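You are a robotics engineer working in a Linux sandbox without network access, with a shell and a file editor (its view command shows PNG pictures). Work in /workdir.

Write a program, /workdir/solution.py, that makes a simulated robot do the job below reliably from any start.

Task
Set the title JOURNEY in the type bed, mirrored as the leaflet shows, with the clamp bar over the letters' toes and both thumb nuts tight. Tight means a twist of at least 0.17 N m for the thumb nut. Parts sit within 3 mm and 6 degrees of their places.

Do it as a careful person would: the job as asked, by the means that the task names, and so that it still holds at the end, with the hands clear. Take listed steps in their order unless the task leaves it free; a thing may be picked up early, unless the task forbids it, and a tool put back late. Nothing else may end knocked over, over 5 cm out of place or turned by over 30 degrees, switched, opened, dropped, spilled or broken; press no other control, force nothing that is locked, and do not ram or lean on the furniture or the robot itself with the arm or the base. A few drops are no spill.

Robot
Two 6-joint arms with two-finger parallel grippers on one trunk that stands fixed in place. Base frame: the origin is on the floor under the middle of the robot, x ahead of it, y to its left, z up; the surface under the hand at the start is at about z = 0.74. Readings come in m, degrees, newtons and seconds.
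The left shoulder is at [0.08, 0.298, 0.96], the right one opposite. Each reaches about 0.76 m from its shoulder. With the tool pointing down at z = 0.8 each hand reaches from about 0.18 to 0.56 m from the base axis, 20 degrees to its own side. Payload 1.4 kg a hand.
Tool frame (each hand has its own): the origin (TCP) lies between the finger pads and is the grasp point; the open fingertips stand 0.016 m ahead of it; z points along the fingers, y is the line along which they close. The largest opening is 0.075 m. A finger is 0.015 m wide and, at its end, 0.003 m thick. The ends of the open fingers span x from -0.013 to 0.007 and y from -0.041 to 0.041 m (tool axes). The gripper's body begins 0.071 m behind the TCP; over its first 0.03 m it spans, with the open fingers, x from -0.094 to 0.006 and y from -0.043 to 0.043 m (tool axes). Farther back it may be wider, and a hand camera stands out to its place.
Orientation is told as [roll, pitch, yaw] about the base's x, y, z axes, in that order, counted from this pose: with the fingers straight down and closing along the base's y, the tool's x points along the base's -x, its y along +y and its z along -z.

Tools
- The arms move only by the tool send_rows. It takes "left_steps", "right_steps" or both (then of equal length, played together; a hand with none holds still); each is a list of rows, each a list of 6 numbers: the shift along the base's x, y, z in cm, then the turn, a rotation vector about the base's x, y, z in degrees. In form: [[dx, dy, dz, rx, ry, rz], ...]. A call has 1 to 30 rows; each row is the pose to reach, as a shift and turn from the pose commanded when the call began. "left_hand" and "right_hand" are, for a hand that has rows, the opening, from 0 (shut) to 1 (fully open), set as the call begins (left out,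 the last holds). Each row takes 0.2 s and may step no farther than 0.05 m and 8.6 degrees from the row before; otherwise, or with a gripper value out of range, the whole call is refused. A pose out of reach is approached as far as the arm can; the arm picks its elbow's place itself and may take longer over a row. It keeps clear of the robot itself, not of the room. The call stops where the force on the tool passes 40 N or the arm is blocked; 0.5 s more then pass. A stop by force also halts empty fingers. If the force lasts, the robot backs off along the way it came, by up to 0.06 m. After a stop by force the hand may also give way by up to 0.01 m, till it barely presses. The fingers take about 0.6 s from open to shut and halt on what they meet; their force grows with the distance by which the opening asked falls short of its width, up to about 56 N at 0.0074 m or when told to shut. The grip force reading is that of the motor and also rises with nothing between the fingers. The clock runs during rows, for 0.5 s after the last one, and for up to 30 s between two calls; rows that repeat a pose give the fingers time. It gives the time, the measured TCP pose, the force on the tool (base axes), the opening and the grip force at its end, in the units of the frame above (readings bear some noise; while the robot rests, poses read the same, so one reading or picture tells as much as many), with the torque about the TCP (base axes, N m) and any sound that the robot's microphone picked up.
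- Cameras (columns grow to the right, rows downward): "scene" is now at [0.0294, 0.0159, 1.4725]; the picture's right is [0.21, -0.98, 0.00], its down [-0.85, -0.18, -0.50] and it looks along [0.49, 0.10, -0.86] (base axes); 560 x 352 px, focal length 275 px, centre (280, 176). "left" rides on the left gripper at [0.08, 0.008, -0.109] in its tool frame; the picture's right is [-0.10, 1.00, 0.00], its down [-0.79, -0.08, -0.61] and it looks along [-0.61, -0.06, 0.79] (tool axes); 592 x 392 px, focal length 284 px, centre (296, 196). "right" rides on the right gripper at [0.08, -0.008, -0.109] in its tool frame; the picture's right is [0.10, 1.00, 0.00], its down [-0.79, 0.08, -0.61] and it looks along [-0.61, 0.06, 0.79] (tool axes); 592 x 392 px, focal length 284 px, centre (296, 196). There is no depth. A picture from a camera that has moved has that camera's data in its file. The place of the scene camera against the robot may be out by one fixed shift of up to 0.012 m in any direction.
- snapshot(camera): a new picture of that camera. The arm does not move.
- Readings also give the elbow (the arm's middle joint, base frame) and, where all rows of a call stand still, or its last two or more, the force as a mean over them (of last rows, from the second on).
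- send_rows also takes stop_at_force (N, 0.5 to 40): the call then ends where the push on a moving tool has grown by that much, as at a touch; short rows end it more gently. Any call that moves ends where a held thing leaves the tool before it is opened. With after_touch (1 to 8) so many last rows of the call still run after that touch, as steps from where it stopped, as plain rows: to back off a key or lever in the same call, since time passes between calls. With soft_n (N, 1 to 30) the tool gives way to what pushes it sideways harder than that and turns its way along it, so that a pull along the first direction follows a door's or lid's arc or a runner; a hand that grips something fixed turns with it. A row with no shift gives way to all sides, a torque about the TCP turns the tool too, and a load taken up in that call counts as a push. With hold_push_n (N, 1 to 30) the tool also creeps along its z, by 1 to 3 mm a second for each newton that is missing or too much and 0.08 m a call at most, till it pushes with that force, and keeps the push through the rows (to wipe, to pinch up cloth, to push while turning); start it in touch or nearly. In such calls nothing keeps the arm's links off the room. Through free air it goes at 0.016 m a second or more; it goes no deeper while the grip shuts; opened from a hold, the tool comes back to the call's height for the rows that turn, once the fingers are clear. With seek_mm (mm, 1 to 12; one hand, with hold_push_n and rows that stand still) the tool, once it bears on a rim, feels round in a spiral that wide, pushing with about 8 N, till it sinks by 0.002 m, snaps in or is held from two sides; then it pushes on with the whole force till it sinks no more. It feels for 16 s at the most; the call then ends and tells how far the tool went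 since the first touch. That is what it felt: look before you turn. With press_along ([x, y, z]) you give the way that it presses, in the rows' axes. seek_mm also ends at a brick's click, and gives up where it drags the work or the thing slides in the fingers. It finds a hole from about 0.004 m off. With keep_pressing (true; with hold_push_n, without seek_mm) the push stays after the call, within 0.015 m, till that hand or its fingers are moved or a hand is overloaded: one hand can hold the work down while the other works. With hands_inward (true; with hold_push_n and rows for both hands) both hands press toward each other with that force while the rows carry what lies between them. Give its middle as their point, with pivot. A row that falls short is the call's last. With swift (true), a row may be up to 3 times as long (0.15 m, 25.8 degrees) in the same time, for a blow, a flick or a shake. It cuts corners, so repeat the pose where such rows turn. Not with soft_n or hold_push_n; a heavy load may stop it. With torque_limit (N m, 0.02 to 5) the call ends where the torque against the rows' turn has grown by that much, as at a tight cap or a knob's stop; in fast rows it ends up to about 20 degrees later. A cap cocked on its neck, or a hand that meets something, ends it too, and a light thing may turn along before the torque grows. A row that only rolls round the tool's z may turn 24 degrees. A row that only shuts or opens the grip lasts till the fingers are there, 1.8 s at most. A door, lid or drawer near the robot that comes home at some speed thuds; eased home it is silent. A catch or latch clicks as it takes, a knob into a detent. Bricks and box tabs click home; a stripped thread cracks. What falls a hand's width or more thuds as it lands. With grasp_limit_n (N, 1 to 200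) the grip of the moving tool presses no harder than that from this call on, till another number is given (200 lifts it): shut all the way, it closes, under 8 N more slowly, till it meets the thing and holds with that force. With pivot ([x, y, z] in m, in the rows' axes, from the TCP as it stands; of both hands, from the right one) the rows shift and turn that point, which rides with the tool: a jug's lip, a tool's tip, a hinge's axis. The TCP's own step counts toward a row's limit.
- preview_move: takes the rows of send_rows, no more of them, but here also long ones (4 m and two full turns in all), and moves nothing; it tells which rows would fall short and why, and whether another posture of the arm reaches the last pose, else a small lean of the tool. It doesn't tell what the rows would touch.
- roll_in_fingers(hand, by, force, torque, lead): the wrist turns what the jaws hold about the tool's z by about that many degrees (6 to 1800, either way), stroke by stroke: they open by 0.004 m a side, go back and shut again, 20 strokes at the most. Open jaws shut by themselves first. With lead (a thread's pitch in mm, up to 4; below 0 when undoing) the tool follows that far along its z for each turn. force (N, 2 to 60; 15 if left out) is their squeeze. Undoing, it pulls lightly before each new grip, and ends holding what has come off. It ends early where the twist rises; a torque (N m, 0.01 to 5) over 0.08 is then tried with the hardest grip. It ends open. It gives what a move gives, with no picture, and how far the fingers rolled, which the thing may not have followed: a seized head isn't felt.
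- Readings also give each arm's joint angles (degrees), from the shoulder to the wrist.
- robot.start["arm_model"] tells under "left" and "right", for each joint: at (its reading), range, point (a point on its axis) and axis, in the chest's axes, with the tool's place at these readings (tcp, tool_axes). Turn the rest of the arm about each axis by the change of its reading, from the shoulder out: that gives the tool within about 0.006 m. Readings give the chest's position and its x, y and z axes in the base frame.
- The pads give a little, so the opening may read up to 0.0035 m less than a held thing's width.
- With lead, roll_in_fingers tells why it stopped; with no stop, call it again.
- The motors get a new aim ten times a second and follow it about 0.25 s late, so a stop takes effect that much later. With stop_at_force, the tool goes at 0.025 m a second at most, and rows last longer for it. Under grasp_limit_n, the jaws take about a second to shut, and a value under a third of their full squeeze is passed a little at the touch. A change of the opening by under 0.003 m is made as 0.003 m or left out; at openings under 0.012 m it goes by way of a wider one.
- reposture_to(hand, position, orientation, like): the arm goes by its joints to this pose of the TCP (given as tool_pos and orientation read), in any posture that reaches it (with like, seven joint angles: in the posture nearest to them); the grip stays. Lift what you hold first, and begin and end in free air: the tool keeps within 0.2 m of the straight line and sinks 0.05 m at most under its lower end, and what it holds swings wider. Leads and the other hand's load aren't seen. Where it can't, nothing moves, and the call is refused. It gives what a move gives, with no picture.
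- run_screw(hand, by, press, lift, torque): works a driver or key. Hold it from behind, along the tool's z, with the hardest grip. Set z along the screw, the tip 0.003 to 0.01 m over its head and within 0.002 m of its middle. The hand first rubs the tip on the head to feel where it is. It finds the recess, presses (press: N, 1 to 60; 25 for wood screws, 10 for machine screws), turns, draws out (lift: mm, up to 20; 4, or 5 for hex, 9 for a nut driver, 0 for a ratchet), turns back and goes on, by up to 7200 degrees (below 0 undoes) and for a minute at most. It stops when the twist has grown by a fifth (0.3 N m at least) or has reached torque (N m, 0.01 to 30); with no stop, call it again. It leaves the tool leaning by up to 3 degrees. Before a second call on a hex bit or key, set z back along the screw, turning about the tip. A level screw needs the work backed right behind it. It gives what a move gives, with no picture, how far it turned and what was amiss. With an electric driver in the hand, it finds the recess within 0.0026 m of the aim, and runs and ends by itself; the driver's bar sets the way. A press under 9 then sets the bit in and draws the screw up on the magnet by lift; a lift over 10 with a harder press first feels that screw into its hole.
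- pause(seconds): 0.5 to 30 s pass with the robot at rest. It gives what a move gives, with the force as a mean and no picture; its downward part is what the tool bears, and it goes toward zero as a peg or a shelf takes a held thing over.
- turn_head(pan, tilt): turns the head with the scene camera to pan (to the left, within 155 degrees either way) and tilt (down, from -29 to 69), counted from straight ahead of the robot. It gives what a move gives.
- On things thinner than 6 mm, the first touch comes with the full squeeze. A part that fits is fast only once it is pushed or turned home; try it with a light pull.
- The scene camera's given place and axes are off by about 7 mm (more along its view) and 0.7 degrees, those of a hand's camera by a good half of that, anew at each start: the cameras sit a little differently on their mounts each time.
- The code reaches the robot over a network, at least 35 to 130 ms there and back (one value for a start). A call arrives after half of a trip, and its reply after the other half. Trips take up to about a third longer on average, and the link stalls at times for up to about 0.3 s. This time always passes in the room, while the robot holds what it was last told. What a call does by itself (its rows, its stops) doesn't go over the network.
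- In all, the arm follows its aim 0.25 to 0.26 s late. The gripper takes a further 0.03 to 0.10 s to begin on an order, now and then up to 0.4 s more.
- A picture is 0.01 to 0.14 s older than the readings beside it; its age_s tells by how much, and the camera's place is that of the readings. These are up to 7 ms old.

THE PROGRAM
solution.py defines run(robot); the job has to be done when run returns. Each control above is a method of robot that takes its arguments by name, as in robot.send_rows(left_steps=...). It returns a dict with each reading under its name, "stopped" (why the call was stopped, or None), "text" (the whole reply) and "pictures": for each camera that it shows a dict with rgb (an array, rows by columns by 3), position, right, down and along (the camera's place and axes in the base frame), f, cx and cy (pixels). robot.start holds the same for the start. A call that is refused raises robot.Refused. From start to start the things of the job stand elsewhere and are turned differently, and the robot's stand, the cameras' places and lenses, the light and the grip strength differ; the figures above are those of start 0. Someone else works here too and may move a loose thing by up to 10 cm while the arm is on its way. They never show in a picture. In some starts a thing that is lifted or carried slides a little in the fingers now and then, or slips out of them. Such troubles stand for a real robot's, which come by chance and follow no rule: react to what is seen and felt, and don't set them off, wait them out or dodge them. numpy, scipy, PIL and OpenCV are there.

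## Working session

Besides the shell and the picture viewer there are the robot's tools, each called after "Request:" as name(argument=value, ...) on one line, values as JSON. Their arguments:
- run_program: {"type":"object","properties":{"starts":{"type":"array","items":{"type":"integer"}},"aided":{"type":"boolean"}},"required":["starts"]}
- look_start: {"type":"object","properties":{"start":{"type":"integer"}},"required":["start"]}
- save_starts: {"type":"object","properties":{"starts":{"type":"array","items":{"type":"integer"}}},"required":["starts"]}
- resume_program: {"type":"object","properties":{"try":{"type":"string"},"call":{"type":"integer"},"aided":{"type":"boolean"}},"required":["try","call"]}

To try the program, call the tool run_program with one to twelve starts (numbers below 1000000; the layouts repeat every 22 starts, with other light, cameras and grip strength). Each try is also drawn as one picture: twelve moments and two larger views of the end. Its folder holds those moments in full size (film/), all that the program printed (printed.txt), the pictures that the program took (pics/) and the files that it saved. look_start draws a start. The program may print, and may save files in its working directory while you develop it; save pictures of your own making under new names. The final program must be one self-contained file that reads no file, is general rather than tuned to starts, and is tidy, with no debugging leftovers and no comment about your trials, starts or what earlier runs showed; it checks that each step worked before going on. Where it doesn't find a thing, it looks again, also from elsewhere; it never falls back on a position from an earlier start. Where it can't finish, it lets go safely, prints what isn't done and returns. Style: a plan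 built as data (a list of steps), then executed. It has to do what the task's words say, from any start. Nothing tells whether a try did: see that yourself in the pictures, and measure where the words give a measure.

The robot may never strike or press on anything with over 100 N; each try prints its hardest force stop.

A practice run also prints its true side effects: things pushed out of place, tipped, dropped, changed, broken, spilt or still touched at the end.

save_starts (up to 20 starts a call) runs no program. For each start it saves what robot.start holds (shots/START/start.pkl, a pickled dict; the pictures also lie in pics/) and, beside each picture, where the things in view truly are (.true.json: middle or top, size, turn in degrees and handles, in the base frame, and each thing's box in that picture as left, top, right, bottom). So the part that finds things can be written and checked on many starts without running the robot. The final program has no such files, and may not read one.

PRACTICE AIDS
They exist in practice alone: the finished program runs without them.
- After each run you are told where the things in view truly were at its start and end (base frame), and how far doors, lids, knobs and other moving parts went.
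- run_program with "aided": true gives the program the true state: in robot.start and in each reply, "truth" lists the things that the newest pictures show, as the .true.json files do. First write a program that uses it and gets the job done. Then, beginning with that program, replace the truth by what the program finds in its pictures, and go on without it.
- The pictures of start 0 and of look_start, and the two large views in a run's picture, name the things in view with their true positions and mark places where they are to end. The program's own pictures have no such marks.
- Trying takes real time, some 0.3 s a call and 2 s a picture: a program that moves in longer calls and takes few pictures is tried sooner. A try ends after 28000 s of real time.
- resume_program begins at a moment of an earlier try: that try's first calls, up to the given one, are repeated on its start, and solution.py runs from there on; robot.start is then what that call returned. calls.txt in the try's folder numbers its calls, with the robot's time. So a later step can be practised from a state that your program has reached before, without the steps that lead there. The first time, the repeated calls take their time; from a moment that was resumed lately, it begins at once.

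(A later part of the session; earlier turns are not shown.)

```bash
cd /workdir; cat src/d_arm.py src/h_bench.py
```

```text
# ---------------------------------------------------------------- an arm

GRIP_FORCE = 25
OPENING = 11.0          # how much wider than a thing the fingers open
STANDOFF = 45.0         # from this far back the hand's camera has a thing in full view
GAZE = np.array([-math.sin(math.radians(20)), 0, math.cos(math.radians(20))])   # a ray well clear of the fingers


def squeeze(room, ample):
    """What it costs to have only so much room: nothing where it is ample, inf where there is none."""
    return np.where(room > 0, 3.5 * np.maximum(0, 1 - room / ample) ** 2, np.inf)


class Arm:
    """Takes and gives true poses; read and aim are what the motors read and were last told."""

    def __init__(self, robot, side):
        self.robot, self.side = robot, side
        self.set_errors(np.zeros(9))
        self.mount, self.mount_score = MOUNTS[side], 0.6
        self.load = None
        self.barred = []        # poses that the arm was kept from
        self.take(robot.start)
        self.aim = self.read

    def take(self, reply):
        turn = Rotation.from_euler("xyz", reply[f"{self.side}_orientation"], degrees=True).as_matrix()
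        self.read = pose(turn, 1000 * np.array(reply[f"{self.side}_tool_pos"])) @ DOWN
        self.gap = 1000 * reply[f"{self.side}_finger_gap"]
        self.reply = reply

    def set_errors(self, errors):
        """Six joint zeros and a shift; beyond that the readings are taken to be right in place at the home pose."""
        home = move(380, 255 * SIDES[self.side], 1025) @ DOWN
        self.zero = errors[:6]
        self.offset = move(*(home - forward(self.side, inverse(self.side, home) + self.zero))[:3, 3] + errors[6:])

    def true(self, read):
        return self.offset @ forward(self.side, inverse(self.side, read) + self.zero)

    def told_joints(self, tools):
        return inverse(self.side, inv(self.offset) @ tools) - self.zero

    def told(self, tool):
        return forward(self.side, self.told_joints(tool))

    @property
    def tool(self):
        return self.true(self.read)

    @property
    def lag(self):
        return apart(self.aim, self.read)[3:]

    def slack(self, tools):
        """By how many degrees the tightest joint is inside its range at these poses, in truth and by its reading."""
        joints = np.array([inverse(self.side, tools), self.told_joints(tools)])
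        return np.minimum(joints - JOINT_LOW, JOINT_HIGH - joints).min((0, -1))

    def ahead_of_body(self, tools):
        """How far the hand at these poses is ahead of the robot's base, over which the hand's camera can pass."""
        near = move(240, 100 * SIDES[self.side], 780) @ DOWN
        points = hand_points(np.array([tools, self.told(near) @ inv(near) @ tools]))
        over = np.maximum(points[..., 2] - 820, 0) * np.where(HAND[:, 0] > 50, 2, 0.5)
        return (points[..., 0] + over).min((0, -1)) - 180

    def strain(self, tools):
        """What it costs to work at these poses: little near the vertical with room to spare, inf out of reach."""
        slack = self.slack(np.array([tools, move(z=STANDOFF) @ tools, tools @ move(z=-STANDOFF)])).min(0)
        costs = squeeze(slack, 20) + np.interp(-tools[..., 2, 2], (0.3, 0.55, 1), (15, 1.35, 0), left=np.inf)
        for tool in self.barred:
            costs += 5 * (np.abs(tools - tool)[..., :3, :] < (0.3, 0.3, 0.2, 60)).all((-2, -1))
        return costs

    def nearness(self, tools):
        """What it costs to work this near to the robot's body."""
        return squeeze(np.minimum(self.ahead_of_body(tools), self.ahead_of_body(tools @ move(z=-STANDOFF))), 15)

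    def outward(self, place):
        return math.degrees(math.atan2(place[1] - 300 * SIDES[self.side], place[0] - 60))

    def in_range(self, aim):
        joints = inverse(self.side, aim)
        possible = np.clip(joints, JOINT_LOW - JOINT_PLAY, JOINT_HIGH + JOINT_PLAY)
        return aim if (possible == joints).all() else forward(self.side, possible)

    def rows(self, aims):
        return {f"{self.side}_steps": [[*change[3:] / 10, *change[:3]]
                                       for change in (apart(aim, self.aim) for aim in aims)]}

    def send(self, aims, gap=None, give=28, **options):
        """Plays the aims as rows; the hand may end as far as give from the last. False if a torque limit ends them."""
        if gap is not None:
            options[f"{self.side}_hand"], self.load = min(1.0, gap / FULL_GAP), None
        aims = [self.aim] + [self.in_range(aim) for aim in aims]
        aims = [row for pair in zip(aims, aims[1:]) for row in between(*pair, 45, 8.4)]
        while aims:
            count = 30 if all(length(apart(aim, self.aim)[:3]) < 90 for aim in aims[:30]) else 15
            part, aims = aims[:count], aims[count:]
            self.take(self.robot.send_rows(**self.rows(part), **options))
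            self.aim, stop = part[-1], self.reply["stopped"]
            if stop or f"{self.side} hand out of reach" in self.reply["text"]:
                self.aim, stop = self.read, stop or "out of reach"
            elif length(self.lag) > give:
                stop = "it fell short"
            if stop and "torque grew" in stop:
                return False
            if stop:
                self.barred.append(self.true(part[-1]))
                raise Trouble(f"the {self.side} arm was held up ({stop})")
        return True

    def follow(self, tools, step=40, **options):
        aims = [self.aim]
        for tool in tools:
            aims += between(aims[-1], self.told(tool), step)
        return self.send(aims[1:] + aims[-1:], **options)

    def raised(self, tool, ahead=-np.inf, arch=0.0):
        """The same pose, moved up and ahead as far as the hand and its load need to travel."""
        heights = hand_points(tool)[:, 2]
        if self.load:
            heights = np.r_[heights, at(tool @ self.load.pose, self.load.shape.corners)[:, 2]]
        lifts = [move(z=max(0, TRAVEL_HEIGHT + extra - heights.min())) for extra in (arch, arch / 2, 0)]
        tool = next((lift for lift in lifts if self.slack(lift @ tool) > 0), lifts[-1]) @ tool
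        return move(max(0, ahead - self.ahead_of_body(tool))) @ tool

    def travel(self, goal, **options):
        """Goes by the joints in a low arch, starting and stopping gently, and keeps clear of the robot's body."""
        ends = [self.raised(tool) for tool in (self.true(self.aim), goal)]
        first, last = (inverse(self.side, tool) for tool in ends)
        fronts = [min(25, self.ahead_of_body(tool)) for tool in ends]
        trial = [forward(self.side, q) for q in np.linspace(first, last, 9)]
        steps = 8 * np.array([apart(a, b) for a, b in zip(trial, trial[1:])])
        count = 3 + int(max(length(steps[:, :3]).max() / 7, length(steps[:, 3:]).max() / (24 if self.load else 32),
                            np.abs(last - first)[:3].max() / 5))
        paces = np.minimum(np.arange(count + 1), np.arange(count + 1, 0, -1)).clip(0, 3)
        arch = min(25, length(ends[0][:3, 3] - ends[1][:3, 3]) / 6)
        self.follow([self.raised(forward(self.side, first + share * (last - first)), np.interp(share, (0, 1), fronts),
                                 arch * min(1, 6 * share, 6 - 6 * share))
                     for share in paces.cumsum() / paces.sum()], **options)
        if length(apart(self.told(goal), self.aim)[3:]) > 1:
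            self.follow([goal], 15)

    def shift(self, change, step=6, **options):
        aims = between(self.aim, nudge(self.aim, change), step)
        self.send(aims + aims[-1:], **options)

    def reach(self, goal, within=1.0):
        """Goes straight to a pose nearby, aiming past it by as much as the soft joints lag; tells if it got near."""
        for _ in range(5):
            miss = apart(self.told(goal), self.read)
            if length(miss[3:] * (1, 1, 0.7)) < within and length(miss[:3]) < within:
                break
            self.shift(miss * (1 if length(miss[3:]) > 5 else 0.7))
            if length(self.lag) > 11:
                self.ease()
                break
        return length(apart(self.told(goal), self.read)[3:]) < 8

    def touch_down(self, press=1):
        """Lowers the hand till it, or what it holds, rests on something."""
        free = self.lag[2]
        while self.lag[2] > free - 6 and self.tool[2, 3] > TABLE:
            self.shift(np.r_[0, 0, 0, 0, 0, -7], 4)
        self.ease(press)

    def dab(self, aim, lift):
        """Lifts the hand and lowers it to this aim, always from one side, so that the joints' friction repeats."""
        above = move(z=lift) @ aim
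        aside = move(*at(rz(self.outward(aim[:3, 3])), (0, 7, 0))) @ above
        lifted = move(z=above[2, 3] - self.aim[2, 3]) @ self.aim
        self.send([lifted, aside, above, above] + between(above, aim, 4) + [aim])

    def ease(self, press=0.0):
        """Aims the hand at where it is, or just below, so that it won't spring away when it lets go."""
        self.send(between(self.aim, move(z=-press) @ self.read, 15), give=np.inf)

    def drag(self, shift):
        """Slides what the fingers hold over the table, easing it up the more it sticks; gives how far it came."""
        start, way = self.read, unit(shift)
        for _ in range(14 + int(length(shift) / 10)):
            done = (self.read - start)[:3, 3] @ way
            ahead = way * min(done + 20, length(shift) + 3) + (0, 0, 2 + max(0, length(self.lag) - 40) / 15)
            change = 0.8 * apart(move(*ahead) @ start, self.read)
            aim = nudge(self.aim, change)
            if (done > length(shift) - 5 or length(apart(aim, self.read)[3:]) > 130
                    or self.slack(self.true(aim)) < 0 or self.ahead_of_body(self.true(aim)) < -5):
                break
            self.shift(change, give=np.inf)
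        self.ease(self.read[2, 3] - start[2, 3] + 1)
        return (self.read - start)[:3, 3]

    def rest(self):
        self.take(self.robot.pause(seconds=0.5))

    def shut(self, width, force=GRIP_FORCE):
        self.send([self.aim] * 3, gap=0, grasp_limit_n=force)
        if not width - 4.5 < self.gap < width + 3.5:
            raise Trouble(f"the {self.side} fingers shut to {self.gap:.0f} mm on something {width:.0f} mm wide")

    def loosen(self, width=0):
        self.send([self.aim] * 3, gap=max(self.gap, width) + OPENING)

    def back_off(self):
        self.follow([self.tool @ move(z=-STANDOFF)], 15)

    def let_go(self):
        self.loosen()
        self.back_off()

    def twist(self, angle):
        """Turns the hand a little about its fingers' length; gives the torque against that turn, in N m."""
        self.send([self.aim @ rz(angle)] * 3)
        return -self.read[:3, 2] @ self.reply[f"{self.side}_torque"]

    def view(self):
        """A picture from the hand's camera, with the gripper masked out."""
        tool = self.tool
        view = View(self.robot.snapshot(camera=self.side)["pictures"][self.side], tool @ self.mount)
        for sign, heights in itertools.product((-1, 1), ((TIP, -12), (-12, -57))):
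            view.cover(at(tool, finger_corners(self.gap, sign, heights)))
        view.cover(at(tool, list(itertools.product((-90, 7), (-62, 62), (-58, -72)))))
        return view

    def place_camera(self, picture):
        """Learns from the fully open fingers in a picture where the camera sits on the hand."""
        view, fingers = View(picture, MOUNTS[self.side]), fingers_shape()
        guess, _ = view.scan(fingers, move(), disc(12, 1.5, np.arange(-16.5, 17, 1.5)), 60)
        fit = view.fit(fingers, guess, belief(0.25, 5), expected=move())
        if fit.score > self.mount_score:
            self.mount, self.mount_score = inv(fit.pose) @ MOUNTS[self.side], fit.score

    def viewpoints(self, target, distance):
        """Poses in reach from which the camera has the target at this distance, above the fingers."""
        back = move(*-self.mount[:3, 3] - distance * GAZE)
        tools = [move(*target) @ lean(self.outward(target), -away) @ rz(turn) @ DOWN @ ry(nod) @ back
                 for away in (0, 15, 30, -15) for nod in (0, 20) for turn in range(0, 360, 20)]
        tools = np.array(tools)
        clear = (hand_points(tools)[..., 2].min(1) > TRAVEL_HEIGHT) & (self.ahead_of_body(tools) > 20)
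        return tools[clear & (self.slack(tools) > 5)]

    def park(self):
        sign = SIDES[self.side]
        spot = move(220, 530 * sign, 950) @ rz(50 * sign) @ DOWN
        if length(apart(self.read, spot)[3:]) > 60:
            self.travel(self.true(spot))


# ---------------------------------------------------------------- what is known about the table

def arm_for(name):
    return "left" if name in LETTERS else "right"


def same_place(a, b):
    """Whether two sightings can't both be right: things don't overlap, and there is only one bar."""
    return min(a.distance(b.middle), b.distance(a.middle)) < 2 or a.name == b.name == "bar"


class Bench:
    """The robot's arms and the things on the table, kept up to date from the pictures."""

    def __init__(self, robot):
        self.robot = robot
        self.arms = {side: Arm(robot, side) for side in SIDES}
        self.overview, self.scene_error = None, move()
        self.bed, self.boards = None, []
        self.loose = []         # things lying about
        self.parts = {}         # what has been set on the bed, in the bed's frame
        self.held_fast = set()  # the parts that a nut keeps from being taken off again
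        self.lost = []          # places from which things have gone

    @property
    def flat(self):
        return [self.bed] + self.boards

    @property
    def mounted(self):
        return [Thing(part.name, self.bed.pose @ part.pose) for part in self.parts.values()]

    def on_bed(self, place):
        return floor_at(place, [self.bed]) > TABLE + FEET

    def dismount(self, key):
        """Counts a part as loose again."""
        part = self.parts.pop(key)
        self.loose.append(Thing(part.name, self.bed.pose @ part.pose, SURE))

    def use(self, side):
        """One arm, with the other out of its way."""
        for arm in self.arms.values():
            if arm.side != side:
                arm.park()
        return self.arms.get(side)

    def scene_picture(self):
        self.use(None)
        self.robot.turn_head(pan=0, tilt=54)
        return self.robot.snapshot(camera="scene")["pictures"]["scene"]

    def clearance(self, points, without=None):
        """For each set of points: how near it comes to the table or anything on it."""
        nearest = points[..., 2] - TABLE
        low = nearest < 50
        for thing in self.flat + self.mounted + [thing for thing in self.loose if thing is not without]:
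            near = low & (np.abs(points[..., :2] - thing.middle[:2]).max(-1) < thing.shape.radius + 25)
            nearest[near] = np.minimum(nearest[near], thing.distance(points[near]))
        return nearest.min(-1)

    def crowding(self, points):
        """What it costs to come this near to the leaflet and the box, which lean or end lower down."""
        room = self.overview.room_at(points) + 0.3 * (points[..., 2] - TABLE)
        return np.maximum(0, 20 - room.min(-1)) / 6

    def strain(self, arm, tools, gaps, without=None):
        """What it costs to have the hand at these poses, among the things; inf where it can't be."""
        costs = arm.strain(tools)
        gaps, open_to_choice = np.broadcast_to(gaps, costs.shape), np.argwhere(np.isfinite(costs))
        for batch in np.array_split(open_to_choice, 1 + len(open_to_choice) // 2000):
            batch = tuple(batch.T)
            points = hand_points(tools[batch], gaps[batch])
            costs[batch] += (squeeze(self.clearance(points, without) - 1, 5) + self.crowding(points)
                             + arm.nearness(tools[batch]))
        return costs

    def room(self, places, without=None):
        """How far places on the table are from everything else, and from the table's edge."""
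        places = places * (1, 1, 0) + (0, 0, TABLE + 4)
        return np.min([other.distance(places) for other in self.flat + self.loose if other is not without]
                      + [self.overview.room_at(places), places[..., 0] - 170], 0)

    def free_place(self, arm, thing):
        """A place on the bare table with room to turn this thing over."""
        places = np.array(list(itertools.product(range(260, 480, 12), range(-60, 500, 12), [TABLE])))
        places[:, 1] *= SIDES[arm.side]
        handy = length(places - (340, 170 * SIDES[arm.side], TABLE))
        return places[(np.minimum(self.room(places, thing), 40 + thing.shape.radius) - 0.15 * handy).argmax()]

    def cramp(self, thing, frames):
        """What it costs to put a thing down at these poses, for the things that it would come near."""
        return np.maximum(0, 8 - self.room(at_each(frames, thing.shape.points[::5]), thing).min(-1)) / 2

    def see_boards(self, view):
        for board in self.boards:
            if view.shows(view.edges_of(board.shape, board.pose)[0]).mean() > 0.2:
                guesses = [board.pose @ rz(turn + quarter) for turn in (-2, 0, 2) for quarter in (0, 90)]
                fit = view.search(board.shape, guesses, disc(24, 2), belief((0.5, 0.5, 1.5), (6, 6, 2)), 3)[0]
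                if fit.score > 0.45 and fit.evidence > 0.8 * board.evidence:
                    board.pose, board.evidence = level(fit.pose, TABLE), fit.evidence

    def see_bed(self, view, arm, turns=range(-12, 13, 3)):
        """Brings the bed's pose up to date; it is looked for where it was, and all round in case it has been moved."""
        def best(around, turns, shifts, reaches):
            screens = [Thing(part.name, around @ part.pose) for part in self.parts.values()]
            screens += [Thing(arm.load.name, arm.tool @ arm.load.pose)] if arm.load else []
            guesses = [level(around, around[2, 3]) @ rz(turn) for turn in turns]
            trust = belief((0.15, 0.15, 2), (5, 5, 1))
            return view.behind(screens).search(self.bed.shape, guesses, shifts, trust, 3, reaches)[0]

        rough = [best(level(self.bed.pose, TABLE), *extent, (4, 3, 2, 2))
                 for extent in (((-2, 0, 2), disc(9, 3)), (turns, disc(120, 3)))]
        fits = [best(fit.pose, (0,), disc(2, 1), (2, 1.5, 1, 1)) for fit in rough]
        fits.append(best(self.bed.pose, (0,), disc(0, 1), (3, 2, 2, 1.5, 1, 1)))
        fit = max(fits, key=lambda fit: fit.evidence - 4 * min(8, length(apart(fit.pose, self.bed.pose)[3:])))
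        if fit.score > BED_SEEN:
            self.bed.pose = fit.pose
        return fit.score > BED_SEEN

    def views_of_bed(self, arm, spot, distance):
        """Pictures of a spot on the bed, from one viewpoint after another; the bed's pose follows them."""
        been = []
        for _ in range(4):
            tools = self.viewpoints(arm, [at(self.bed.pose, spot)], distance)
            crosswise = np.abs(tools[:, :3, 1] @ self.bed.pose[:3, 0]) - tools[:, 2, 2]
            been.append(tools[(crosswise - sum(length(tools[:, :3, 3] - tool[:3, 3]) < 50 for tool in been)).argmax()])
            arm.travel(been[-1])
            view = arm.view()
            if self.see_bed(view, arm) or self.see_bed(view, arm, range(0, 360, 3)):
                yield view

    def find_bed(self, arm):
        """Looks for the bed with a hand's camera where it was, and then where the scene camera shows it."""
        def found():
            return next(self.views_of_bed(arm, self.bed.shape.middle, 260), None)

        if found():
            return
        for thing in Overview(self.scene_picture(), self.scene_error).things:
            if thing.name == "bed":
                self.bed.pose = thing.pose @ rz(180 * (thing.pose[:3, 0] @ self.bed.pose[:3, 0] < 0))
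        if not found():
            raise Trouble("the type bed is not to be seen")

    def see_load(self, view, arm):
        """Finds out how the held thing sits in the fingers: it can slide and turn along the pads, or roll if round."""
        def best(turns, rocks, spins):
            guesses = [tool @ ry(turn) @ rx(rock) @ load.pose @ rz(spin)
                       for turn in turns for rock in rocks for spin in spins]
            shifts = disc(9, 1)[:, (0, 2, 1)] @ tool[:3, :3].T
            return view.search(load.shape, guesses, shifts, trust, 4, (3, 2, 2, 1.5, 1, 1))[0]

        tool, load = arm.tool, arm.load
        axes = np.kron(np.eye(2), tool[:3, :3])
        play = {"bar": (1, 6, 3), "nut": (0.5, 6, 3)}.get(load.name, (0.5, 6, 0.5))
        trust = axes @ belief(play, (4, 0.5, 4)) @ axes.T
        fit = best((0, -8, 8, -16, 16), [0], [0])
        if fit.score < SURE - 0.05:
            rolls = ((-3, 0, 3), range(-21, 22, 3)) if load.name == "bar" else ([0], [0])
            fit = ranked([fit, best(range(-40, 41, 8), *rolls)])[0]
        if fit.score < DOUBTFUL:
            raise Trouble(f"the {load.name} doesn't sit in the fingers as it should")
        load.pose = inv(tool) @ fit.pose

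    def look(self, arm, focus=None, thorough=False):
        """Takes a picture and brings the loose things in it up to date, the one in focus in any case."""
        view = arm.view()
        self.see_boards(view)
        finder = Finder(view, self.flat + self.mounted, self.overview, thorough)
        due = [thing for thing in self.loose if thing is focus or view.has(thing.middle, 16)]
        rivals = [finder.again(thing, self.mounted + [other for other in self.loose if other is not thing])
                  for thing in due]
        others, fresh = finder.things(self.mounted), []
        for thing, rival in itertools.product(others, rivals):
            if thing.name in UNREAD and rival.name in WIDTHS and rival.score >= SURE and same_place(thing, rival):
                thing.evidence *= 0.75
        for thing in ranked(rivals + others):
            if thing.score > DOUBTFUL and not any(same_place(thing, other) for other in fresh):
                fresh.append(thing)
        kept = []
        for old in self.loose:
            new = [thing for thing in fresh if same_place(thing, old)]
            if not new and old in due:
                self.lost += [old.middle] if old.score >= SURE else []
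            elif old is not focus and all(thing.score < min(SURE, old.score) for thing in new):
                kept.append(old)
        self.loose = kept + [thing for thing in fresh if not any(same_place(thing, old) for old in kept)]
        return view

    def viewpoints(self, arm, targets, distance):
        for farther in (0, 20, 50):
            tools = np.concatenate([arm.viewpoints(target, distance + farther) for target in targets])
            if (free := self.crowding(hand_points(tools)) == 0).any():
                return tools[free]
        raise Trouble(f"the {arm.side} camera can't be brought to look there")

    def survey(self, arm, spots, enough=lambda: False, thorough=False):
        """Looks at all these spots, with as few pictures as will do."""
        while len(spots) and not enough():
            first = spots[length(spots - spots.mean(0)).argmax()]
            inward = unit(spots.mean(0) - first)
            try:
                tools = self.viewpoints(arm, [first + inward * step for step in (0, 30, 60)], 225)
            except Trouble:
                spots = spots[length(spots - first) > 1]
                continue
            cameras = tools @ arm.mount
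            sights = spots - cameras[:, None, :3, 3]
            x, y, z = np.moveaxis(sights @ cameras[:, :3, :3], -1, 0)
            seen = (np.abs(x) < 0.75 * z) & (y > -0.55 * z) & (y < -0.2 * z) & (length(sights) < 290)
            worth = (1 + len(spots) * (length(spots - first) < 1)) * unit(sights)[..., 2] ** 2
            arm.travel(tools[(seen * worth).sum(1).argmax()], gap=FULL_GAP)
            view = self.look(arm, thorough=thorough)
            spots = spots[[length(spot - first) > 1 and not view.has(spot, 24) for spot in spots]]

    def known(self, name, least=SURE):
        """Loose things of this name, the surest first; then letters that haven't shown their face, by their width."""
        def doubt(thing):
            return -thing.score if thing.name == name else abs(UNREAD[thing.name] - WIDTHS[name]) / 20 + 2 - thing.score
        names = [name, *UNREAD] if name in WIDTHS else [name]
        return sorted((thing for thing in self.loose if thing.name in names and thing.score >= least), key=doubt)

    def find(self, arm, name):
        """What may be this thing: looks where it is in doubt, where something went missing, then all over."""
        def found():
            return bool(self.known(name))

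        named = [thing for thing in self.loose if thing.name == name]
        if all(thing.score < SURE for thing in named):
            self.survey(arm, np.array([thing.middle for thing in named]), thorough=True)
        while self.lost and not any(thing.name == name for thing in self.known(name)):
            place = (*self.lost.pop()[:2], TABLE + 14)
            self.survey(arm, disc(40, 40) + place, thorough=True)
            self.survey(arm, disc(120, 40) + place, found)
        for thorough in (False, True):
            if not found():
                spots = Overview(self.scene_picture(), self.scene_error).spots
                self.survey(self.use(arm.side), spots[SIDES[arm.side] * spots[:, 1] > -160], found, thorough)
        if not self.known(name, 0.62):
            raise Trouble(f"the {name} is not to be seen")
        return self.known(name) or self.known(name, 0.62)
```

```bash
cd /workdir; cat src/j_handling.py
```

```text
# ---------------------------------------------------------------- taking things and putting them down

def take(bench, arm, thing, frame, grip):
    """Takes a thing and lifts it; gives False if at a close look it lies otherwise than was thought."""
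    arm.travel(frame @ grip.tool @ move(z=-STANDOFF), gap=grip.width + OPENING)
    bench.look(arm, thing)
    now = min((other for other in bench.loose if other.name == thing.name),
              key=lambda other: length(other.middle - thing.middle), default=None)
    if now is None:
        return False
    turned, seen = min(((length(apart(alike, frame)[:3]), alike) for alike in now.alike_poses()), key=lambda p: p[0])
    tool = seen @ grip.tool
    if turned > 12 or length(now.middle - thing.middle) > 12 or arm.slack(tool) < -2:
        return False
    arm.reach(tool @ move(z=-22), 1.5)
    if not arm.reach(tool):
        raise Trouble(f"something keeps the fingers from the {thing.name}")
    bench.loose.remove(now)
    bench.lost.append(now.middle)
    arm.shut(grip.width)
    arm.load = Thing(thing.name, inv(grip.tool))
    arm.follow([move(z=36) @ arm.tool], 12)
    bench.see_load(arm.view(), arm)
    bench.lost.pop()
    return True


def put_down(bench, arm, wanted=None):
    """Puts the held thing on the bare table: turned as wanted if the hand allows, else flat, else as it comes."""
    arm.follow([arm.raised(arm.tool)], 15)
    load, place = arm.load, bench.free_place(arm, arm.load)
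    flat = [laid_flat(load.name, tool @ load.pose)[0] for tool in (arm.tool, DOWN)]
    ways = [(rz(turn) @ way, cost) for way, cost in zip(flat + [DOWN @ load.pose], (8, 10, 18))
            for turn in range(0, 360, 15)]
    if wanted is not None:
        ways += [(lean(toward, slant) @ rz(turn) @ laid_flat(load.name, wanted)[0], slant / 10 + abs(turn) / 15)
                 for toward in range(0, 360, 45) for slant in (0, 7, 14, 21) for turn in (-15, 0, 15)]
    drops = np.array([resting(load.shape, way, place, TABLE) for way, _ in ways])
    tools = drops @ inv(load.pose)
    costs = np.minimum(bench.strain(arm, tools, arm.gap + OPENING) + [cost for _, cost in ways],
                       arm.strain(tools) + 200 + 100 * tools[:, 2, 2])
    best = (costs + bench.cramp(load, drops)).argmin()
    arm.travel(move(z=20) @ tools[best])
    arm.reach(move(z=4) @ tools[best], 2)
    arm.touch_down()
    arm.let_go()
    bench.loose.append(Thing(load.name, laid_flat(load.name, drops[best])[0], SURE))


def rake(bench, thing):
    """Draws a thing that no grip can get at toward a free place, under the tips of the shut fingers."""
    def costs(arm):
        return bench.strain(arm, tools, 0) + arm.strain(move(z=-12) @ tools)

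    top = move(*thing.middle[:2], at(thing.pose, thing.shape.corners)[:, 2].max() + 9)
    tools = np.array([top @ lean(toward, -away) @ rz(turn) @ DOWN @ move(z=-TIP) for toward in range(0, 360, 15)
                      for away in range(0, 75, 8) for turn in range(0, 360, 30)])
    arm = bench.use(min(SIDES, key=lambda side: costs(bench.arms[side]).min()))
    if np.isinf(costs(arm).min()):
        thing.score = DOUBTFUL
        raise Trouble(f"neither hand can get at the {thing.name}")
    tool, way = tools[costs(arm).argmin()], (bench.free_place(arm, thing) - thing.middle) * (1, 1, 0)
    arm.travel(move(z=20) @ tool, gap=0, grasp_limit_n=GRIP_FORCE)
    arm.reach(tool)
    arm.touch_down(7)
    arm.shift(np.r_[0, 0, 0, 50 * unit(way)], give=50)
    arm.follow([move(z=STANDOFF) @ arm.tool], 10)
    bench.loose.remove(thing)
    bench.survey(arm, np.array([thing.middle + 30 * unit(way)]), thorough=True)


def clear_away(bench, thing):
    """Takes a thing by any grip, with whichever hand can get at it, and puts it on the bare table."""
    for side in sorted(SIDES, key=lambda side: side != arm_for(thing.name)):
        if plan := plan_grip(bench, bench.arms[side], thing, 0 * grips_on(thing.name).cost):
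            arm = bench.use(side)
            if take(bench, arm, thing, *plan[:2]):
                put_down(bench, arm)
            return
    rake(bench, thing)


def fetch(bench, name, goals):
    """Takes a thing so that it can go to one of these poses in the bed, turning it on the table first if need be."""
    def goal_costs(grips, thing):
        tools = bench.bed.pose @ np.array(goals)[:, None] @ grips.tool
        opened, shut = (bench.strain(arm, tools, grips.width + opening, thing) for opening in (OPENING, -3))
        return (opened + np.minimum(shut, opened + 20)) / 2 + unfitness(name, inv(bench.bed.pose) @ tools)

    for attempt in range(10):
        arm = bench.use(arm_for(name))
        things = bench.find(arm, name)
        for thing in things:
            costs = goal_costs(grips_on(thing.name), thing).min(0)
            if np.isinf(costs).all():
                raise Trouble(f"the {arm.side} hand can't get to the place for the {name}")
            if plan := plan_grip(bench, arm, thing, costs):
                break
        else:
            clear_away(bench, things[0])
            continue
        frame, grip, drop = plan
        if not take(bench, arm, thing, frame, grip):
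            arm.barred += [frame @ grip.tool] * (attempt > 4)
        elif drop is None:
            return arm, goals[goal_costs(grip.pick(None), thing).argmin()]
        else:
            put_down(bench, arm, drop)
    raise Trouble(f"the {name} couldn't be taken the right way up")


def unfitness(name, tools):
    """What it costs to bring a part to its place with the tool at these poses in the bed's frame."""
    along, upright = np.abs(tools[..., 0, 1]), -tools[..., 2, 2]
    if name in LETTERS:
        return np.where(along < 0.1, 8 * (1 - upright), np.inf)
    if name == "bar":
        return 3 * (1 - along) + 8 * (1 - upright)
    return 1 - along + 12 * (1 - upright)


def held_at(bench, arm):
    """The held part's pose in the bed's frame."""
    return inv(bench.bed.pose) @ arm.tool @ arm.load.pose


def tool_for(bench, arm, frame):
    return bench.bed.pose @ frame @ inv(arm.load.pose)


def hover(bench, arm, goal):
    """Brings the held part to a pose in the bed's frame, going by pictures that show them both."""
    if length(apart(held_at(bench, arm), goal)[3:]) > 30:
        arm.travel(tool_for(bench, arm, goal))
    for leeway in (1, 1, 1.25, 1.5, 2):
        arm.reach(tool_for(bench, arm, goal), 2)
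        view = arm.view()
        bench.see_load(view, arm)
        if not bench.see_bed(view, arm):
            bench.find_bed(arm)
            arm.travel(tool_for(bench, arm, goal))
            continue
        miss = apart(held_at(bench, arm), goal)
        if length(miss[3:]) < 3 * leeway and length(miss[:3]) < 2 * leeway:
            return
    raise Trouble(f"the {arm.load.name} couldn't be lined up with the bed")


def work(bench, arm, shifts, step=4):
    """Moves a hand's aim through these shifts along the bed's axes; the soft joints let the part feel its way."""
    aims = [arm.aim]
    for shift in shifts:
        aims += between(aims[-1], move(*bench.bed.pose[:3, :3] @ shift) @ arm.aim, step)
    arm.send(aims[1:] + aims[-1:])


def caught(arm, bearing):
    """Whether the held part has sunk into or onto something, so that it can't be pushed to and fro this way."""
    arm.ease(-1)
    places = [arm.read[:2, 3]]
    for shift in (11, -22, 11):
        arm.shift(np.r_[0, 0, 0, shift * rz(bearing)[:3, 0]])
        places.append(arm.read[:2, 3])
        if spatial.distance.pdist(places).max() > 7.5:
            return False
    return True


def feel_in(bench, arm, goal, offsets, is_in):
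    """Sets the held part down at one offset after another from a pose in the bed's frame, till it sinks in."""
    hover(bench, arm, move(z=18) @ goal)
    for _ in range(3):
        hover(bench, arm, move(z=8) @ goal)
        arm.reach(tool_for(bench, arm, move(z=4) @ goal), 0.8)
        work(bench, arm, [(0, 0, -16 - arm.lag[2])], 3)
        pressed, shift, drifts, top = arm.aim, np.zeros(3), [], 1.0
        for offset in [*sorted(offsets, key=length), None]:
            miss = apart(held_at(bench, arm), goal)[3:]
            if miss[2] < top - 2.3 and length(miss[:2]) < 6 and is_in():
                return
            drifts.append(miss * (1, 1, 0) - shift)
            if offset is not None:
                shift, top = offset - np.mean(drifts, 0), miss[2]
                arm.dab(move(*bench.bed.pose[:3, :3] @ shift) @ pressed, 18)
        arm.follow([move(z=20) @ arm.tool], 8)
    raise Trouble(f"the {arm.load.name} doesn't go into its place")


def withdraw(bench, arm, on_the_spot):
    """Eases a hand, puts down what it still holds, and brings it up clear of the table."""
    arm.rest()
    arm.ease()
    if arm.load and arm.gap > 8 and not on_the_spot:
        put_down(bench, arm)
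    elif arm.load or arm.tool[2, 3] < TRAVEL_HEIGHT:
        bench.lost += [arm.tool[:3, 3]] if arm.load else []
        if arm.load and arm.gap > 8:
            arm.touch_down()
        arm.let_go()


def recover(bench):
    for arm in bench.arms.values():
        for attempt in range(4):
            try:
                withdraw(bench, arm, attempt > 1)
                break
            except (Trouble, bench.robot.Refused) as trouble:
                print(f"Withdrawing: {trouble}.")
```

```bash
cd /workdir; cat src/k_steps.py
```

```text
# ---------------------------------------------------------------- the steps of the job

def get_bearings(bench):
    """Finds the bed and the boards, and learns each arm's errors by looking at the bed from many sides."""
    for arm in bench.arms.values():
        arm.place_camera(bench.robot.start["pictures"][arm.side])
    picture = bench.scene_picture()
    bench.overview = Overview(picture, move())
    if not bench.overview.things or bench.overview.things[0].name != "bed":
        raise Trouble("the type bed is not to be seen")
    bench.bed, sightings = bench.overview.things[0], []
    rough = bench.bed.pose
    for side in SIDES:
        arm, been, seen = bench.use(side), [], 0
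        while seen < 6:
            if len(been) - seen > 3:
                raise Trouble(f"the {side} camera doesn't find the type bed")
            tools = np.concatenate([bench.viewpoints(arm, [bench.bed.middle], distance) for distance in (220, 260)])
            joints = inverse(side, tools) * (1, 1, 1, 1, 1, 0.4)
            best = (np.min([length(joints - other) for other in been], 0) if been else
                    np.abs(tools[:, :3, 1] @ rough[:3, 0]) - tools[:, 2, 2]).argmax()
            been.append(joints[best])
            arm.travel(tools[best], gap=FULL_GAP)
            view = arm.view()
            fit = sight_bed(view, arm.tool, bench.bed.pose, 24 if seen else 60, (0,) if sightings else (0, 180))
            if fit.score > BED_SEEN:
                rough = rough @ rz(180 * (fit.pose[:3, 0] @ rough[:3, 0] < 0))
                seen += 1
                sightings.append(Sighting(arm, view, fit))
                arm.place_camera(view.picture)
                bench.bed.pose, misfits = reconcile(list(bench.arms.values()), sightings, rough)
    if np.sort(misfits)[-3] > 6:
        raise Trouble("the sightings of the type bed don't agree")
    bench.scene_error = bench.bed.pose @ inv(rough)
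    bench.overview = Overview(picture, bench.scene_error)
    bench.boards = [thing for thing in bench.overview.things if thing.name in BOARDS]


def take_stock(bench):
    """Looks at everything that lies on either side of the bed."""
    spots = bench.overview.spots
    for side in ("right", "left"):
        bench.survey(bench.use(side), spots[SIDES[side] * (spots[:, 1] - bench.bed.middle[1]) > 0])


def slot(name):
    """A letter's place in the bed's frame, in the row that runs from right to left."""
    before = sum(WIDTHS[other] for other in TITLE[:TITLE.index(name)])
    return move(sum(map(WIDTHS.get, TITLE)) / 2 - before - WIDTHS[name] / 2, REAR - 1 - HALF_DEPTH, FLOOR)


NUTS = {"first nut": 1, "second nut": -1}
PLACES = {**{name: slot(name) for name in TITLE}, "bar": move(0, STUD_Y, LEDGE_TOP + 0.3),
          **{key: move(end * STUD_X, STUD_Y, LEDGE_TOP + 0.3 + BAR_THICKNESS) for key, end in NUTS.items()}}


def working_strain(bench, beds):
    """What it costs the arms to set the row and the nuts, and to turn these, with the bed at these poses."""
    def best(side, place, turns, nods=(0, 10, 20, 30)):
        arm = bench.arms[side]
        tools = beds[:, None] @ np.array([place @ rz(turn) @ DOWN @ ry(-nod) @ move(z=-TIP)
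                                          for turn in turns for nod in nods])
        return np.minimum((arm.strain(tools) + arm.nearness(tools)).min(1), 50)

    total = sum(best("left", PLACES[name] @ move(z=14), (0, 180)) for name in "JRY") / 2
    for key in NUTS:
        total += best("right", PLACES[key] @ move(z=14), range(0, 360, 30)) / 2
        total += np.min([sum(best(side, PLACES[key] @ move(z=5), (turn, turn + 180), [0]) for turn in (0, 60, 120))
                         for side in SIDES], 0) / 5
    return total


def sweeping_cost(bench, shifts):
    """What it costs to slide the bed by these shifts, for the things that it would push along."""
    ways = shifts[:, None, None] * np.linspace(0, 1, 17)[:, None, None]
    costs = np.zeros(len(shifts))
    for thing in bench.boards + bench.loose:
        outline = at(thing.pose, thing.shape.points[::7]) * (1, 1, 0) + (0, 0, TABLE + FLOOR / 2)
        clear = bench.bed.distance(outline - ways).min(-1)
        pushed = np.maximum.accumulate(clear < np.minimum(clear[:, :1] - 0.5, 6), 1).mean(1) * length(shifts)
        costs += (pushed / 10) ** 2 * (0.3 if thing.name in (*TITLE, "bar", "nut") else 1)
    return costs


def slide_bed(bench, shift):
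    """Slides the bed over the table by its rear fence."""
    def costs(arm):
        return (bench.strain(arm, tools, grips.width + OPENING) + grips.cost + arm.strain(move(*shift) @ tools)
                + np.minimum(arm.nearness(move(*shift + 45 * unit(shift)) @ tools), 4)
                + length(np.cross(unit(shift), tools[:, :3, 3] - bench.bed.middle)[:, 2:]) / 25)

    grips = grips_on("bed")
    tools = bench.bed.pose @ grips.tool
    arm = bench.use(min(SIDES, key=lambda side: costs(bench.arms[side]).min()))
    if np.isinf(costs(arm).min()):
        raise Trouble("neither hand can get a grip on the type bed")
    grip = grips.pick(costs(arm).argmin())
    arm.travel(bench.bed.pose @ grip.tool @ move(z=-STANDOFF), gap=grip.width + OPENING)
    if not bench.see_bed(arm.view(), arm):
        bench.find_bed(arm)
        raise Trouble("the type bed isn't where it was")
    arm.reach(bench.bed.pose @ grip.tool @ move(z=-22), 1.5)
    arm.reach(bench.bed.pose @ grip.tool)
    arm.shut(grip.width, 200)
    bench.bed.pose = level(move(*arm.drag(shift)) @ bench.bed.pose, TABLE)
    arm.let_go()
    bench.find_bed(arm)


def bring_bed_near(bench):
    """Draws the bed to where both arms can work on it."""
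    shifts = disc(240, 15)
    for _ in range(8):
        strains = working_strain(bench, np.array([move(*shift) @ bench.bed.pose for shift in shifts]))
        here = strains[length(shifts).argmin()]
        fair = strains <= here
        costs = strains[fair] + sweeping_cost(bench, shifts[fair]) + length(shifts[fair]) / 100
        if here < costs.min() + 1:
            return
        shift = shifts[fair][costs.argmin()]
        slide_bed(bench, shift * min(1, 110 / length(shift)))


def room_for(bench, name):
    """Between which x a letter's middle can lie, given the fences and the letters already set."""
    def edges(names, side):
        return [bench.parts[other].pose[0, 3] + side * WIDTHS[other] / 2 for other in names if other in bench.parts]

    before, after = TITLE.split(name)
    return (max([-POCKET_END] + edges(after, 1)) + WIDTHS[name] / 2,
            min([POCKET_END] + edges(before, -1)) - WIDTHS[name] / 2)


def see_part(bench, view, key):
    """The pose in the bed's frame that a part shows near where it was thought to be, and how sure that is."""
    part = bench.parts[key]
    others = [thing for other, thing in zip(bench.parts, bench.mounted) if other != key]
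    trust = belief(3, (3, 3, 1.5)) if key in WIDTHS else belief(3, (0.7, 0.7, 4))
    shifts = disc(4, 1) if key in WIDTHS else disc(1, 1, range(-8, 5))
    fit = view.behind(others + [bench.bed]).search(part.shape, [bench.bed.pose @ part.pose], shifts, trust, 1,
                                                   (2, 2, 1.5, 1, 1))[0]
    return inv(bench.bed.pose) @ fit.pose, fit.score


def sits(bench, view, key):
    """Whether a part shows in its place, or for a nut on its way down there; if so, its pose is brought up to date."""
    seen, score = see_part(bench, view, key)
    if key in WIDTHS:
        miss = apart(seen @ move(z=FACE), PLACES[key] @ move(z=FACE))
        fine = length(miss[:3]) < 7 and (np.abs(miss[3:]) < (4, 2.8, 4)).all()
        seated = level(seen @ move(z=FACE), FLOOR)
    else:
        miss = apart(seen, PLACES[key])
        fine = tilt(seen) < 5 and length(miss[3:5]) < 3 and miss[5] < (4.5 if key == "bar" else 10.5)
        seated = move(z=miss[5]) @ PLACES[key]
    if fine and score > 0.62:
        bench.parts[key].pose = seated
    return fine and score > 0.62


def inspect(bench, arm, keys, from_here=True):
    """Makes sure that these parts sit in their places; those that no picture shows so count as loose, unless held."""
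    def views():
        if from_here and bench.see_bed(view := arm.view(), arm):
            yield view
        yield from bench.views_of_bed(arm, np.mean([PLACES[key][:3, 3] for key in keys], 0), 190)

    doubts = 0
    for view in itertools.islice(views(), 3):
        keys = [key for key in keys if not sits(bench, view, key)]
        doubts += 1
        if not keys:
            return
    if not doubts:
        raise Trouble("the type bed is not to be seen")
    for key in set(keys) - bench.held_fast:
        bench.dismount(key)
    raise Trouble(f"not in place: {', '.join(keys)}")


def leave(bench, arm, key, frame):
    """Lets go of the held part, which is to be at this pose in the bed's frame, and checks that it is."""
    bench.parts[key] = Thing(arm.load.name, frame)
    arm.ease(2)
    arm.let_go()
    inspect(bench, arm, [key])


def check_bed(bench):
    """Looks over what has been set, and clears the bed of anything that is out of place."""
    def strays():
        return [thing for thing in bench.loose if bench.on_bed(thing.middle) and thing.score > 0.65]

    if keys := [key for key in bench.parts if key not in bench.held_fast]:
        inspect(bench, bench.use("right"), keys, from_here=False)
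    if "bar" in bench.parts and not all(name in bench.parts for name in TITLE):
        bench.dismount("bar")
    if spots := [place for place in [thing.middle for thing in bench.loose] + bench.lost if bench.on_bed(place)]:
        bench.survey(bench.use("right"), np.array(spots) * (1, 1, 0) + (0, 0, TABLE + 25), thorough=True)
    for _ in range(8):
        if not strays():
            return
        clear_away(bench, max(strays(), key=lambda thing: thing.middle[2]))
    raise Trouble("the bed couldn't be cleared")


def set_letter(bench, name, toward):
    """Lowers a letter onto the ledge, slides it back and down into the bed, and snugs it toward one end of the row."""
    arm, goal = fetch(bench, name, [PLACES[name]])
    low, high = room_for(bench, name)
    margin = min(7, (high - low) / 2)
    entry = move((high - margin if toward > 0 else low + margin) - goal[0, 3], -3, BODY) @ goal
    feel_in(bench, arm, entry, np.outer(np.arange(-3, 3.1, 1.5), (1, 0, 0)),
            lambda: held_at(bench, arm)[2, 3] < entry[2, 3] - 5)
    work(bench, arm, [(0, 0, FLOOR + 3 - held_at(bench, arm)[2, 3])])
    for push in (12, 16, 20):
        arm.ease(0.5)
        back = goal[1, 3] + push - held_at(bench, arm)[1, 3]
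        work(bench, arm, [(0, back, 0), (0, back - 3, -11)])
        if held_at(bench, arm)[2, 3] < FLOOR + 7 and caught(arm, heading(bench.bed.pose) + 90):
            for beyond in (9, 3):
                short = max(0, toward * (goal - held_at(bench, arm))[0, 3])
                work(bench, arm, [(toward * (short + beyond), 0, 0)])
            work(bench, arm, [(0, 4, -5)])
            return leave(bench, arm, name, move(held_at(bench, arm)[0, 3] - goal[0, 3], 0.5) @ goal)
    raise Trouble(f"the {name} doesn't go down into the bed")


def over_studs(frame):
    return move(z=STUD_TOP - frame[2, 3]) @ frame


def lay_bar(bench):
    """Feels with the bar's holes for the studs and rocks it down onto the toes."""
    def goes_down():
        before, height = np.inf, held_at(bench, arm)[2, 3]
        while LEDGE_TOP + 2 < height < before - 1:
            arm.ease(3)
            work(bench, arm, [(0, 10, 0), (0, -10, 0), (0, 0, -7)])
            before, height = height, held_at(bench, arm)[2, 3]
        return height < LEDGE_TOP + 5

    arm, goal = fetch(bench, "bar", [over_studs(PLACES["bar"]) @ rz(turn) for turn in (0, 180)])
    feel_in(bench, arm, goal, disc(2.2, 1.5), goes_down)
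    leave(bench, arm, "bar", PLACES["bar"])


def put_nut(bench, key):
    """Sets a nut, hub down, on the plain tip of its stud."""
    arm, goal = fetch(bench, "nut", [over_studs(PLACES[key]) @ rz(turn) for turn in range(0, 360, 15)])
    feel_in(bench, arm, goal, disc(2.8, 1.4), lambda: caught(arm, arm.outward(arm.read[:3, 3]) + 90))
    leave(bench, arm, key, move(z=5) @ PLACES[key])
    bench.held_fast |= {*TITLE, "bar"}


def sweep_round(bench, arm, key):
    """The longest clockwise sweep of a hand round a nut, as poses in the bed's frame, and how good it is."""
    sweep = np.array([PLACES[key] @ move(z=9 + TIP) @ rz(-turn) @ DOWN for turn in np.arange(0, 720, 7.5)])
    tools = bench.bed.pose @ sweep
    runs, _ = ndimage.label((arm.slack(tools) > 4) & (arm.ahead_of_body(tools) > 3))
    longest = runs == 1 + np.bincount(runs, minlength=2)[1:].argmax()
    return sweep[longest], (1 / (2 + arm.strain(tools) + arm.nearness(tools)))[longest].sum()


def twist_home(arm, tool):
    """Turns a nut in small steps with the hardest grip; tells whether it holds against more than the twist asked."""
    arm.follow([tool @ rz(-5)])
    arm.reach(tool @ rz(-5))
    friction = max(0, np.mean([arm.twist(2.5) for _ in range(2)]))
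    arm.shut(2 * NUT_RADIUS, 200)
    torques = [arm.twist(2.5) - friction]
    while len(torques) < 14 and min(torques[-2:]) < 1.9 * TIGHT:
        torques.append(arm.twist(2.5) - friction)
    arm.ease()
    arm.loosen(2 * NUT_RADIUS)
    return np.sort(torques)[-3:].mean() > 1.4 * TIGHT


def tighten(bench, key):
    """Spins a nut down stroke by stroke till it stops the hand, then twists it tight."""
    def is_down():
        return bench.parts[key].pose[2, 3] < PLACES[key][2, 3] + 4

    arm = bench.use(max(SIDES, key=lambda side: sweep_round(bench, bench.arms[side], key)[1]))
    sweep, _ = sweep_round(bench, arm, key)
    if len(sweep) < 8:
        raise Trouble(f"neither hand has room to turn the {key}")
    arm.travel(bench.bed.pose @ sweep[0] @ move(z=-STANDOFF), gap=2 * NUT_RADIUS + OPENING)
    inspect(bench, arm, [key])
    tools, middle, stopped = bench.bed.pose @ sweep, len(sweep) // 2 - 2, is_down()
    arm.travel(tools[0] @ move(z=-20))
    arm.reach(tools[0])
    for _ in range(480 // len(tools)):
        if not stopped:
            arm.shut(2 * NUT_RADIUS)
            stopped = not arm.follow(move(z=-2) @ tools, torque_limit=0.12)
            arm.loosen(2 * NUT_RADIUS)
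        if stopped and twist_home(arm, tools[middle]):
            break
        arm.follow(tools[middle::-1] if stopped else tools[::-1])
        stopped = False
    else:
        raise Trouble(f"the {key} doesn't come tight")
    arm.back_off()
    bench.held_fast.add(key)
    for from_here in (True, False):
        inspect(bench, arm, [key], from_here)
        if is_down():
            return
    raise Trouble(f"the {key} is stuck before it is down on the bar")


def check_whole(bench):
    inspect(bench, bench.use("right"), list(bench.parts), from_here=False)


def clear_hands(bench):
    bench.use(None)


class Step(typing.NamedTuple):
    aim: str
    action: typing.Callable
    details: tuple = ()
    part: str = None        # what the step adds to the bed; it is due again if that is later found out of place


PLAN = [
    Step("find the type bed", get_bearings),
    Step("find the parts", take_stock),
    Step("draw the bed within reach", bring_bed_near),
    Step("have the bed in order", check_bed),
    *(Step(f"set the {name}", set_letter, (name, toward), name)
      for name, toward in zip("JOURYEN", (1, 1, 1, 1, -1, -1, 1))),
    Step("check the row", check_bed),
    Step("lay the clamp bar", lay_bar, (), "bar"),
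    Step("check the row under the bar", check_bed),
    *(step for key in NUTS for step in (Step(f"put on the {key}", put_nut, (key,), key),
                                        Step(f"tighten the {key}", tighten, (key,), key))),
    Step("check the whole", check_whole),
    Step("take the hands away", clear_hands),
]
ATTEMPTS = 7


def run(robot):
    bench, finished, failures = Bench(robot), set(), collections.Counter()
    while due := [step for step in PLAN if step not in finished]:
        step = due[0]
        if failures[step] == ATTEMPTS:
            print("Not done:", "; ".join(step.aim for step in due))
            return
        try:
            step.action(bench, *step.details)
            finished.add(step)
        except (Trouble, robot.Refused, ValueError) as trouble:
            print(f"Trying to {step.aim}: {trouble}.")
            failures[step] += 1
            recover(bench)
            finished = {step for step in finished if step.action != check_bed}
        finished = {step for step in finished if step.part in (None, *bench.parts)}
    print("Done.")
```

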